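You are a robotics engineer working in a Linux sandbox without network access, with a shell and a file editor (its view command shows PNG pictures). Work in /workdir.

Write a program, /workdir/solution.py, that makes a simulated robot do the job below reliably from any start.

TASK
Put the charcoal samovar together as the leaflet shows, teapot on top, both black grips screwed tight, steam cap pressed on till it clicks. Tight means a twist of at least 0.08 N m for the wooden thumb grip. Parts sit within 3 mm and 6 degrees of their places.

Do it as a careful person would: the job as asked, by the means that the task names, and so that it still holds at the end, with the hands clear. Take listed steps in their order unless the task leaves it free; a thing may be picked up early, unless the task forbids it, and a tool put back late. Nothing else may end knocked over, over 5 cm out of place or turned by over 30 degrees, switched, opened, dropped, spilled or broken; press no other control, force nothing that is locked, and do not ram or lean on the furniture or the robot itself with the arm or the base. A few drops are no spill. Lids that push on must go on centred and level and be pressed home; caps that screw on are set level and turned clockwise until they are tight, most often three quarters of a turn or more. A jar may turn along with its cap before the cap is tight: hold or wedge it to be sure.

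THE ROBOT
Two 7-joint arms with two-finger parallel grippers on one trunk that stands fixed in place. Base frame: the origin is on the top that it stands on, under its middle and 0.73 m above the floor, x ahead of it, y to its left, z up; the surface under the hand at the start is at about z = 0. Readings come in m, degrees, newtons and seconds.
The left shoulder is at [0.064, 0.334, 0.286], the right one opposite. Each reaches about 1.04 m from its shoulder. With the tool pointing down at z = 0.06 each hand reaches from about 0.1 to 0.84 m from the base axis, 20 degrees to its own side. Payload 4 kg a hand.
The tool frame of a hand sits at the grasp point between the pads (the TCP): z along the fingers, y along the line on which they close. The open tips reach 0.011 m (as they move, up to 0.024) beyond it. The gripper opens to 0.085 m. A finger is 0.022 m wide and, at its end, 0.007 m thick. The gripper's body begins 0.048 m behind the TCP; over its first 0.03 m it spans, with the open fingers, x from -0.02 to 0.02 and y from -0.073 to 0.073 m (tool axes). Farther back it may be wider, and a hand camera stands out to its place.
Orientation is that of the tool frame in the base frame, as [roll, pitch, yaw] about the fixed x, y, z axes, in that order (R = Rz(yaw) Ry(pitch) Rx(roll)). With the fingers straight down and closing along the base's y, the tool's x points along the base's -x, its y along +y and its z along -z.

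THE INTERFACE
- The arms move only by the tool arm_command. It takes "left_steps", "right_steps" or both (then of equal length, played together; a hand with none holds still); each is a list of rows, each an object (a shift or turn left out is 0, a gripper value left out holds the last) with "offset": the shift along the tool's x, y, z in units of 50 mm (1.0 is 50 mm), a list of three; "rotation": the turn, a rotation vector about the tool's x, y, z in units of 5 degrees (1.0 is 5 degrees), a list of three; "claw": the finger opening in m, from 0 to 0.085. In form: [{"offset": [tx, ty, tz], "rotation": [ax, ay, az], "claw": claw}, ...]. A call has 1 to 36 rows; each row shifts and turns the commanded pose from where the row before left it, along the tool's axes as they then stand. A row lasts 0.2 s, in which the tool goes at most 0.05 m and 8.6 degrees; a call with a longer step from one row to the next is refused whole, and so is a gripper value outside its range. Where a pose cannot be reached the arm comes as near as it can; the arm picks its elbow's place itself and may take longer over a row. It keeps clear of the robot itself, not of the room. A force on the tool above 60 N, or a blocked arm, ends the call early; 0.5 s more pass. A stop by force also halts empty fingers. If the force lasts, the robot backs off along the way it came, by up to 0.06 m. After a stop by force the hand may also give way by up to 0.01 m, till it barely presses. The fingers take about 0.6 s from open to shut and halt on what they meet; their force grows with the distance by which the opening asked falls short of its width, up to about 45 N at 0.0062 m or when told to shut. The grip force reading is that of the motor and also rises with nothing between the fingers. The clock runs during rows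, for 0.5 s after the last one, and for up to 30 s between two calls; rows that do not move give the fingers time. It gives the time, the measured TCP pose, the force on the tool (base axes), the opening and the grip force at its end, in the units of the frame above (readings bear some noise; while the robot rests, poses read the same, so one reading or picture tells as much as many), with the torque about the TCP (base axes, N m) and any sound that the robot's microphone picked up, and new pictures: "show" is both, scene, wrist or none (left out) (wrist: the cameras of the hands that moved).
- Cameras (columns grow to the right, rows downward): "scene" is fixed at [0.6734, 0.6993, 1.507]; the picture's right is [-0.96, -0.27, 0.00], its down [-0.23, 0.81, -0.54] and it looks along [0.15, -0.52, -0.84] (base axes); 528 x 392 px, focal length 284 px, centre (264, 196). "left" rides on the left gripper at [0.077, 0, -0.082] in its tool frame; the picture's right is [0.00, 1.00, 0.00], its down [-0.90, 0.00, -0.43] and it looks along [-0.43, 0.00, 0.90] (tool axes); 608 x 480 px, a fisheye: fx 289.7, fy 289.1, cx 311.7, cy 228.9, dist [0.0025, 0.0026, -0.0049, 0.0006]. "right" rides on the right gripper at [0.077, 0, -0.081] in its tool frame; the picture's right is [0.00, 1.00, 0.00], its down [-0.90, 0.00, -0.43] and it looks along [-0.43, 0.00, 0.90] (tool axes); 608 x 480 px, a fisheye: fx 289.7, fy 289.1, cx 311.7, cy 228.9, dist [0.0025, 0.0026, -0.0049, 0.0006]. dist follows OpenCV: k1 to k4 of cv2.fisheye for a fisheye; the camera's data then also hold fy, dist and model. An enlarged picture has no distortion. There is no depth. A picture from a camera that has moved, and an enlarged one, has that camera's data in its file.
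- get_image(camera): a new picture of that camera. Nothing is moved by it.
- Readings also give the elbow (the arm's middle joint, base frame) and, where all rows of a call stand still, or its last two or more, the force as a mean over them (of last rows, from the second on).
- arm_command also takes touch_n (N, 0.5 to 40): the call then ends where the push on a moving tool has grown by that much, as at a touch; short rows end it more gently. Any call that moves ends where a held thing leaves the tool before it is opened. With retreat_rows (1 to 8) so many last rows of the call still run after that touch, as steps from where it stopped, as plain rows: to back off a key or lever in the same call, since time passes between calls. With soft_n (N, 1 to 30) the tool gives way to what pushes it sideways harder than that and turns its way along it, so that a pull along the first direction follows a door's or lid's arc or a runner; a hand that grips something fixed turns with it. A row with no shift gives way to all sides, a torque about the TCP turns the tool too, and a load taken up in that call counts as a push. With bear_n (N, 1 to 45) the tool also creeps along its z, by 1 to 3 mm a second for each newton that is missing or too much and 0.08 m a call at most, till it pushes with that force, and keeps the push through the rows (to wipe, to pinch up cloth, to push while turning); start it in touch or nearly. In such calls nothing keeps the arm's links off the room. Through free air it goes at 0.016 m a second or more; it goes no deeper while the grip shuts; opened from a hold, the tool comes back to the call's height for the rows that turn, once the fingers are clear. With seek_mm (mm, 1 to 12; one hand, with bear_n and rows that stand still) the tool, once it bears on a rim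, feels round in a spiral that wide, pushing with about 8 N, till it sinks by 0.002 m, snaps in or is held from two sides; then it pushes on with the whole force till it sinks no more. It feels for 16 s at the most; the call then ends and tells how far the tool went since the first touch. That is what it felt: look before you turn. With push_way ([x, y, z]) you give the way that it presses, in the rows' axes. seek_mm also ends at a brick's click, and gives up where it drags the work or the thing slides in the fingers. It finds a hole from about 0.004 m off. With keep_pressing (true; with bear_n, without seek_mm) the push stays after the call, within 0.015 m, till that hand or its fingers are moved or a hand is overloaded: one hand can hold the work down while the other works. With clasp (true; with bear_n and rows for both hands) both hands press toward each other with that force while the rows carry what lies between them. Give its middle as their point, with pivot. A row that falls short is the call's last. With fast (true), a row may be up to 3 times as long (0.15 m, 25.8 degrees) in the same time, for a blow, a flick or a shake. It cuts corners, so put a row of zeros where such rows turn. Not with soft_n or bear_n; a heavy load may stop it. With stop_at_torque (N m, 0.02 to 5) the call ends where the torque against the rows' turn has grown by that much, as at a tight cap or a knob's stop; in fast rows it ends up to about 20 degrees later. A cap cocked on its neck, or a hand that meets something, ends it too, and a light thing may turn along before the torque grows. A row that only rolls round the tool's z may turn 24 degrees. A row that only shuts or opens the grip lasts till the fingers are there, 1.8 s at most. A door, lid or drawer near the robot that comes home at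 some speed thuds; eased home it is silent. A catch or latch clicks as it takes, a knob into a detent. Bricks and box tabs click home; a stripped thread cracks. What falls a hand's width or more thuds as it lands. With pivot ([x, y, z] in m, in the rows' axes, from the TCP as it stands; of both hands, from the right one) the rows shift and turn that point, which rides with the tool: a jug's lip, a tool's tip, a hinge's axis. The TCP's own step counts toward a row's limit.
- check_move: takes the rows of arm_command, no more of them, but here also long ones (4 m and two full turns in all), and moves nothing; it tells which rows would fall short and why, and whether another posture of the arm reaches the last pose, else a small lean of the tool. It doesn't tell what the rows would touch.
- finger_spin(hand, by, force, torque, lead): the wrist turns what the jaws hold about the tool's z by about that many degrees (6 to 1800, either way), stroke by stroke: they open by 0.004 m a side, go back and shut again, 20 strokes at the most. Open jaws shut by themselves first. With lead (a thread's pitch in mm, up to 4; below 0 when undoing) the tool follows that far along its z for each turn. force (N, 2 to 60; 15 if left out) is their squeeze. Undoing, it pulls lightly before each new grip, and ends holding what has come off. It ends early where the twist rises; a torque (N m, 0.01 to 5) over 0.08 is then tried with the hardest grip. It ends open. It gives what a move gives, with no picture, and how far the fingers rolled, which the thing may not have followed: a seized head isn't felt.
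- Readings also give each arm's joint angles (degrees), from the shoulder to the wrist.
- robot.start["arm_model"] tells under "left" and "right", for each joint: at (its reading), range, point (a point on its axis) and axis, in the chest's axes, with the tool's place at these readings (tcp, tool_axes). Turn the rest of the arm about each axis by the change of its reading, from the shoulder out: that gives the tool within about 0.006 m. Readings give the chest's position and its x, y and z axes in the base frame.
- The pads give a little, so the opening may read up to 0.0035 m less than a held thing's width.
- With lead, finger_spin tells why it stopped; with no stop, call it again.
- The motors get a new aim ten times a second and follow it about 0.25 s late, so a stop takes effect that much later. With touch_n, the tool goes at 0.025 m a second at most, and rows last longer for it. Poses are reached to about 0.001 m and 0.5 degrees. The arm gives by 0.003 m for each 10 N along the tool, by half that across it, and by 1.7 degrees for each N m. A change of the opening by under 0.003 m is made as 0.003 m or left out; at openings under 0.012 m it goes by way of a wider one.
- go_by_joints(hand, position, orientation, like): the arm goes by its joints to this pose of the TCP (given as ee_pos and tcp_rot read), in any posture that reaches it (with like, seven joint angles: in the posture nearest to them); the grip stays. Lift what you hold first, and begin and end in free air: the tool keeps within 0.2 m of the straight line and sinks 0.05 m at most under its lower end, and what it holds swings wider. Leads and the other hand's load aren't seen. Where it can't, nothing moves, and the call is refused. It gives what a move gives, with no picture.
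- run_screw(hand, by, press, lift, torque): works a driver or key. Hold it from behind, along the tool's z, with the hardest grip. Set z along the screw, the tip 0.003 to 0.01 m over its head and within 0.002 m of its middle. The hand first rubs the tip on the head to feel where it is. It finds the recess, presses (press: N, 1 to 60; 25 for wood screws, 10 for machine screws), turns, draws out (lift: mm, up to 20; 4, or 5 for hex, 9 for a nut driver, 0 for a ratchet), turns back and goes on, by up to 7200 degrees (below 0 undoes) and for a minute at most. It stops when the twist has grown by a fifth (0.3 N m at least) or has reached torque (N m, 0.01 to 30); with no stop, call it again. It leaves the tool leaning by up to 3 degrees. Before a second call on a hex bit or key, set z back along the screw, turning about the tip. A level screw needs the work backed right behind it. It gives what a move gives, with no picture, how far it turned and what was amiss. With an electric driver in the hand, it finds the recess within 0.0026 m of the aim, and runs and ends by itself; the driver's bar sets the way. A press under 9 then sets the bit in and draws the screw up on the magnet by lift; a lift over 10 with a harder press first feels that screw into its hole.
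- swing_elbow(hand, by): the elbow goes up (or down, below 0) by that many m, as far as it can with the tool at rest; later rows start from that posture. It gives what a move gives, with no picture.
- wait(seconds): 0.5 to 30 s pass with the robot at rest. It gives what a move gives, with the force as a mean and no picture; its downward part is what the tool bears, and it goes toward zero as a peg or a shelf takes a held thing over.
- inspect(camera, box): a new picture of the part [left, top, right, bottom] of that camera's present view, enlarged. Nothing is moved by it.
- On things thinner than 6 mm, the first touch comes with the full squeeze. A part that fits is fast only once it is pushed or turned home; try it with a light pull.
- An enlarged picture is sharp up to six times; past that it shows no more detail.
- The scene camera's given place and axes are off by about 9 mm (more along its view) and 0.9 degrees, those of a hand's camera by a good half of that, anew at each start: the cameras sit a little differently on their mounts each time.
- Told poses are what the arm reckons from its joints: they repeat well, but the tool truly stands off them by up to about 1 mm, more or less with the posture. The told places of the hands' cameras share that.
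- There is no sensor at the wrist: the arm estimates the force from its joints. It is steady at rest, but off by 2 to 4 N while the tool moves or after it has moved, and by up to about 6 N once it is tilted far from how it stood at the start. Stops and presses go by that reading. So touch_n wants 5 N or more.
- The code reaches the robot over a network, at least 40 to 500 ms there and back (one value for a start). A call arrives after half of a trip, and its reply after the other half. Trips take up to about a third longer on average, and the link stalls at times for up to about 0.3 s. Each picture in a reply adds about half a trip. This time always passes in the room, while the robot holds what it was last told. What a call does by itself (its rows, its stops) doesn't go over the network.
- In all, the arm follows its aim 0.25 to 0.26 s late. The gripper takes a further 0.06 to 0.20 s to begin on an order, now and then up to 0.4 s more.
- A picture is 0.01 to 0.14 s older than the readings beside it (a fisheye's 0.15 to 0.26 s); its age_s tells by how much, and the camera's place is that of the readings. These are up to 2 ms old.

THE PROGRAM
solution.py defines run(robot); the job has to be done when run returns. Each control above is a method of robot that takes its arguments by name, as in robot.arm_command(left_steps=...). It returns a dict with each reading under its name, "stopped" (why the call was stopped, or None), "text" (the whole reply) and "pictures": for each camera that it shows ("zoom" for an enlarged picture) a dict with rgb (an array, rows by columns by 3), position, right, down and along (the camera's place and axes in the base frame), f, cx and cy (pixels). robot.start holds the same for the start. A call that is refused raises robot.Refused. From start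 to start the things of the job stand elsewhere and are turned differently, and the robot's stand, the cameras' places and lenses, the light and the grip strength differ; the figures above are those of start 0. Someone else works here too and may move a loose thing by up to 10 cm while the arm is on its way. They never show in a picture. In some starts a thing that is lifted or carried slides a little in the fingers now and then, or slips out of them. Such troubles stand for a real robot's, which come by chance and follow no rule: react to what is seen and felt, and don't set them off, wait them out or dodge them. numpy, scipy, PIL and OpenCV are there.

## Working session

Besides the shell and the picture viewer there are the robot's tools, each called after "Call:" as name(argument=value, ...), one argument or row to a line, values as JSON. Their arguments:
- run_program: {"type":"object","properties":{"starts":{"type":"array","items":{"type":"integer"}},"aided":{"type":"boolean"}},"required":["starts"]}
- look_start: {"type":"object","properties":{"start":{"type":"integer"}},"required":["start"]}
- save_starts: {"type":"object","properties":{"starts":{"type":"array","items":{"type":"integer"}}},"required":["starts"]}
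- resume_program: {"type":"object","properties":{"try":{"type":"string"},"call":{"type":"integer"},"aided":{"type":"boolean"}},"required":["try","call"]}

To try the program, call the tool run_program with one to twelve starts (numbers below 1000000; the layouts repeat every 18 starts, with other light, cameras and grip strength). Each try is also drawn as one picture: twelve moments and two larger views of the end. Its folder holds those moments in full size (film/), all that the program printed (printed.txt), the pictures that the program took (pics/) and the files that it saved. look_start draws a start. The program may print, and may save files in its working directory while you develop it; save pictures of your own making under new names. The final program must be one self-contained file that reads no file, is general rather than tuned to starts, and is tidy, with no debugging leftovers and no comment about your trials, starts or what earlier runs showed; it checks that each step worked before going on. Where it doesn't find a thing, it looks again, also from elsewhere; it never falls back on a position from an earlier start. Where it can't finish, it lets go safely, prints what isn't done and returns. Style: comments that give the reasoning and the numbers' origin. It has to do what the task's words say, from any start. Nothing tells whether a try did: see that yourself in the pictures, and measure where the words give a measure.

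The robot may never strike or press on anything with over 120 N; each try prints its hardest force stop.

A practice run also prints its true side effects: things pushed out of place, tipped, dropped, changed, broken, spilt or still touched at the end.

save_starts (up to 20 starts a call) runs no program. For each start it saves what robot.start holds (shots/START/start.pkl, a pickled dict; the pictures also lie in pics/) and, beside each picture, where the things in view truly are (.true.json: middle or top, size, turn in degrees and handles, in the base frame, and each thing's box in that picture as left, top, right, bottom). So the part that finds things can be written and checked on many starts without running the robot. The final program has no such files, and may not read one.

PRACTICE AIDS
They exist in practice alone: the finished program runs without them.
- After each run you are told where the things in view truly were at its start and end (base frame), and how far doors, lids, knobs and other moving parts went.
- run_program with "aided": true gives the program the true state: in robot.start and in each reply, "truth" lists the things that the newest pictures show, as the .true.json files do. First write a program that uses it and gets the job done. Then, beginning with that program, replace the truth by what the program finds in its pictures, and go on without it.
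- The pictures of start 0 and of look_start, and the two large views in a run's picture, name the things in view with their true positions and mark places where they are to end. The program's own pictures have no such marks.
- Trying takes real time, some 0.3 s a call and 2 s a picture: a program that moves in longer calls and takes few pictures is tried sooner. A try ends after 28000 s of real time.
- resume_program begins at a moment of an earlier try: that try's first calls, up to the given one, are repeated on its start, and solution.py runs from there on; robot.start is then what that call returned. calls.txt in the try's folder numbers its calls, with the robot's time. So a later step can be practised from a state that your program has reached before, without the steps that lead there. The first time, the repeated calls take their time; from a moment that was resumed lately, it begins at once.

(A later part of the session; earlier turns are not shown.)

```bash
cd /workdir && grep -n -i "finger_spin" runs/01[1-4]*/calls.txt | cut -c1-250 | head -20; wc -l viz/id_?.txt; sed -n 1,60p runs/014*/printed.txt | cut -c1-170
```

```text
runs/011_start0/calls.txt:81:81 230.3 s finger_spin
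runs/011_start0/calls.txt:82:82 267.5 s finger_spin
runs/011_start0/calls.txt:101:101 362.9 s finger_spin
runs/011_start0/calls.txt:102:102 389.7 s finger_spin
runs/013_start11/calls.txt:88:88 178.7 s finger_spin
runs/013_start11/calls.txt:115:115 238.7 s finger_spin
runs/013_start11/calls.txt:118:118 276.5 s finger_spin
runs/013_start11/calls.txt:122:122 299.1 s finger_spin
runs/013_start11/calls.txt:125:125 344.2 s finger_spin
runs/013_start11/calls.txt:128:128 363.1 s finger_spin
runs/013_start11/calls.txt:131:131 374.6 s finger_spin
runs/013_start11/calls.txt:134:134 388.1 s finger_spin
runs/013_start11/calls.txt:137:137 400.2 s finger_spin
runs/014_start11/calls.txt:88:88 178.7 s finger_spin
runs/014_start11/calls.txt:115:115 238.7 s finger_spin
runs/014_start11/calls.txt:118:118 276.5 s finger_spin
runs/014_start11/calls.txt:122:122 299.1 s finger_spin
runs/014_start11/calls.txt:125:125 344.2 s finger_spin
runs/014_start11/calls.txt:128:128 363.1 s finger_spin
runs/014_start11/calls.txt:131:131 374.6 s finger_spin
  20 viz/id_a.txt
  21 viz/id_b.txt
  41 total
    t 456.7 left STOP  ['5.77 times; it has an f, cx and cy of its own: '] F [-0.7, -0.8, 0.3] op 0.0851
    t 456.7 right STOP  ['5.77 times; it has an f, cx and cy of its own: '] F [0.2, 0.1, -1.4] op 0.0851
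    t 464.9 right STOP stopped in row 9 (right hand): the force on the tool changed by as much as was asked; the  [] F [0.2, -0.5, 1.8] op 0.0
  touch cap top at -0.010821236017896751
  bear 10 [ 0.56  0.26 -0.11] ([-1.5, -2.0, 11.0], [0.03, 0.2, 0.22])
  bear 15 [ 0.56  0.26 -0.21] ([-1.5, -1.9, 15.0], [-0.07, 0.21, 0.22])
  bear 20 [ 1.56  0.76 -0.51] ([-2.6, -0.8, 19.9], [-0.39, 0.29, 0.31])
    t 471.6 right STOP  ['heard: snap'] F [-3.3, -1.5, 24.8] op 0.0
  bear 25 [ 1.76  1.16 -1.51] ([-3.3, -1.5, 24.8], [-0.3, 0.22, 0.22])
  bear 30 [ 2.56  1.96 -1.41] ([-3.0, 0.3, 30.7], [-0.36, 0.24, 0.22])
  bear 35 [ 3.76  2.86 -1.41] ([-1.9, -0.7, 35.7], [-0.45, 0.12, 0.17])
  bear 40 [ 4.46  3.46 -1.51] ([-1.4, -0.9, 39.4], [-0.29, 0.17, 0.07])
  bear 45 [ 5.26  4.06 -1.81] ([-2.4, -0.3, 44.6], [-0.04, 0.06, 0.12])
  001_steam_cap share 0.84 len 991 d [-0.   0.  -1.1] [ 0.  0. -0.]
CAP [-0.2 -0.1  0. ] [ 0.1 -0.4 30.1]
  002_left_thumb_grip share 0.83 len 1536 d [-0.1  2.3 -0.1] [-0. -0.  0.]
left thumb grip [ 485.95 -109.05  184.86]
 stroke 0 ([1.4, 1.0, 0.9], [-0.25, 0.24, 0.36]) ([0.2, 1.4, 0.1], [-0.11, 0.2, 0.08]) 26.7 [ 0.   0.3 -0.2] [  0.    0.5 179.9]
 stroke 1 ([0.4, -0.2, 0.1], [-0.05, 0.12, 0.1]) ([2.0, 0.0, -0.1], [-0.05, 0.17, 0.12]) 26.6 [ 0.1  0.6 -0.3] [  -0.2   -0.2 -179.8]
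 stroke 2 ([0.7, 0.8, -0.2], [-0.09, 0.34, 0.05]) ([0.6, 0.6, -0.1], [-0.07, 0.16, 0.1]) 27.2 [0.6 0.  0.1] [   0.3    0.2 -179.9]
 stroke 3 ([0.3, 1.8, -0.3], [-0.41, 0.01, 0.07]) ([0.4, 0.7, 0.5], [-0.22, 0.23, 0.08]) 27.0 [ 0.1  0.4 -0.2] [  0.2   0.2 179.9]
 stroke 4 ([0.6, -0.1, -0.5], [0.09, 0.11, 0.11]) ([0.4, 0.8, 0.1], [-0.08, 0.01, 0.17]) 26.4 [ 0.3 -0.  -0.1] [   0.2    0.2 -180. ]
  003_left_thumb_grip share 0.81 len 1488 d [-0.4  0.4 -1.8] [ 0.  -0.1  0. ]
left thumb grip [ 485.91 -109.59  183.02]
   0 ([0.4, -0.2, 0.7], [-0.01, -0.05, 0.02]) 0.0224 [ 0.1  0.3 -0.2] [0.1 0.1 4.1]
   1 ([0.4, 1.5, -0.4], [-0.23, 0.05, 0.14]) 0.0224 [ 0.1  0.4 -0.2] [0.1 0.1 8. ]
   2 ([0.9, 1.1, -0.5], [-0.18, 0.31, 0.16]) 0.0224 [ 0.1  0.4 -0.2] [ 0.1  0.1 12.1]
   3 ([-0.1, 0.1, 0.5], [0.02, -0.03, 0.02]) 0.0224 [-0.   0.4 -0.2] [ 0.1  0.1 16.1]
   4 ([-0.2, -0.1, 0.0], [-0.09, -0.09, 0.01]) 0.0224 [-0.   0.4 -0.1] [ 0.1  0.1 20.1]
   5 ([0.6, -0.8, -0.7], [0.16, 0.14, 0.08]) 0.0224 [ 0.2  0.5 -0.2] [ 0.1  0.1 24.1]
   6 ([0.5, 0.7, 0.2], [-0.1, 0.18, 0.08]) 0.0224 [ 0.2  0.5 -0.2] [ 0.1  0.1 27.9]
   7 ([0.7, 0.6, -0.1], [-0.07, 0.12, 0.07]) 0.0224 [ 0.4  0.4 -0.2] [ 0.2 -0.2 32.2]
   8 ([-0.1, 0.8, -0.5], [-0.08, -0.02, 0.04]) 0.0224 [ 0.3  0.3 -0.2] [ 0.2 -0.2 35.9]
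   9 ([-0.1, -0.2, 0.7], [0.02, 0.05, 0.07]) 0.0224 [ 0.3  0.4 -0.2] [ 0.2 -0.2 40. ]
   10 ([0.2, 0.5, -0.1], [-0.11, 0.05, 0.14]) 0.0224 [ 0.2  0.4 -0.2] [ 0.2 -0.2 44.1]
   11 ([-0.1, 0.0, 0.0], [0.02, 0.03, 0.03]) 0.0224 [ 0.   0.3 -0.2] [ 0.2 -0.1 48.2]
   12 ([0.7, -0.1, 0.2], [-0.05, -0.02, 0.1]) 0.0224 [ 0.   0.3 -0.2] [ 0.2 -0.1 52. ]
   13 ([0.8, -0.3, -0.9], [-0.07, 0.16, 0.11]) 0.0224 [ 0.   0.3 -0.2] [ 0.2 -0.1 56. ]
   14 ([0.0, 0.9, -0.5], [-0.17, 0.32, -0.06]) 0.0224 [-0.1  0.1 -0.1] [ 0.2 -0.1 59.9]
   15 ([-1.0, 0.6, -0.5], [-0.08, 0.05, 0.11]) 0.0224 [-0.3 -0.4  0. ] [ 0.1 -0.  64.1]
   16 ([-2.7, -1.5, 1.3], [-0.23, -0.07, 0.16]) 0.0224 [-0.1 -0.1  0. ] [ 0.4 -0.1 67.8]
   17 ([-3.5, 0.1, 0.4], [-0.2, -0.02, 0.11]) 0.0224 [-0.2 -0.2  0. ] [ 0.4 -0.2 72.1]
   18 ([-2.8, -1.3, 0.6], [0.04, 0.09, 0.26]) 0.0224 [ 0.1 -0.6  0. ] [ 0.3 -0.2 76.1]
   19 ([-2.6, -0.6, 0.7], [-0.08, 0.06, 0.32]) 0.0224 [ 0.  -0.4  0. ] [ 0.4 -0.3 79.7]
   20 ([-1.9, -1.1, 0.5], [-0.1, 0.18, 0.34]) 0.0227 [-0.1 -0.5  0. ] [ 0.4 -0.3 83.6]
   21 ([-0.6, -1.1, -0.4], [0.0, 0.12, 0.08]) 0.0227 [-0.1  0.1  0. ] [ 0.2 -0.3 87.8]
   22 ([-0.8, -0.8, 0.2], [0.05, 0.21, 0.26]) 0.0227 [-0.2 -0.5  0. ] [ 0.2 -0.4 91.7]
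   23 ([-0.5, -2.7, -0.4], [0.05, 0.19, 0.24]) 0.0227 [-0.6  0.3 -0.2] [-0.1 -0.3 96.1]
   24 ([-0.5, -2.8, -0.1], [-0.04, -0.01, 0.11]) 0.0227 [-0.8  0.6 -0.2] [ 0.1 -0.1 99.8]
   25 ([0.0, -3.2, -0.5], [-0.33, 0.14, 0.16]) 0.0224 [-1.2  0.5 -0.1] [ -0.1  -0.3 103.7]
   26 ([-0.6, -3.3, 1.0], [-0.22, 0.1, 0.17]) 0.0227 [-1.5  0.2  0. ] [ -0.3  -0.4 107.5]
   27 ([1.2, -4.3, -0.1], [-0.18, 0.13, 0.48]) 0.0227 [-1.9 -0.  -0.1] [ -0.4  -0.4 112. ]
  004_left_thumb_grip share 0.80 len 1426 d [ 2.3  6.1 -0.4] [-0.2 -0.  -0. ]
left thumb grip [ 479.84 -111.77  182.67]
  005_right_thumb_grip share 0.13 len 237 d [-0.4 -5.8 -0.6] [-0.1 -0.  -0. ]
right thumb grip [417.28 -23.63 182.58]
   0 ([0.2, 0.9, 1.1], [-0.2, -0.12, 0.23]) 0.0227 [ 0.3  0.8 -0.1] [-0.2  0.2  1.8]
   1 ([3.2, 1.1, 0.2], [-0.09, 0.2, 0.25]) 0.0227 [ 0.6  0.9 -0.1] [-0.3  0.1  3.7]
   2 ([0.2, 2.3, -0.1], [-0.08, -0.16, 0.28]) 0.0224 [ 0.4  1.  -0.1] [0.1 0.4 5.5]
   3 ([1.5, 2.4, -0.1], [-0.12, 0.15, 0.38]) 0.0224 [ 0.6  1.  -0.2] [0.1 0.1 7.3]
```

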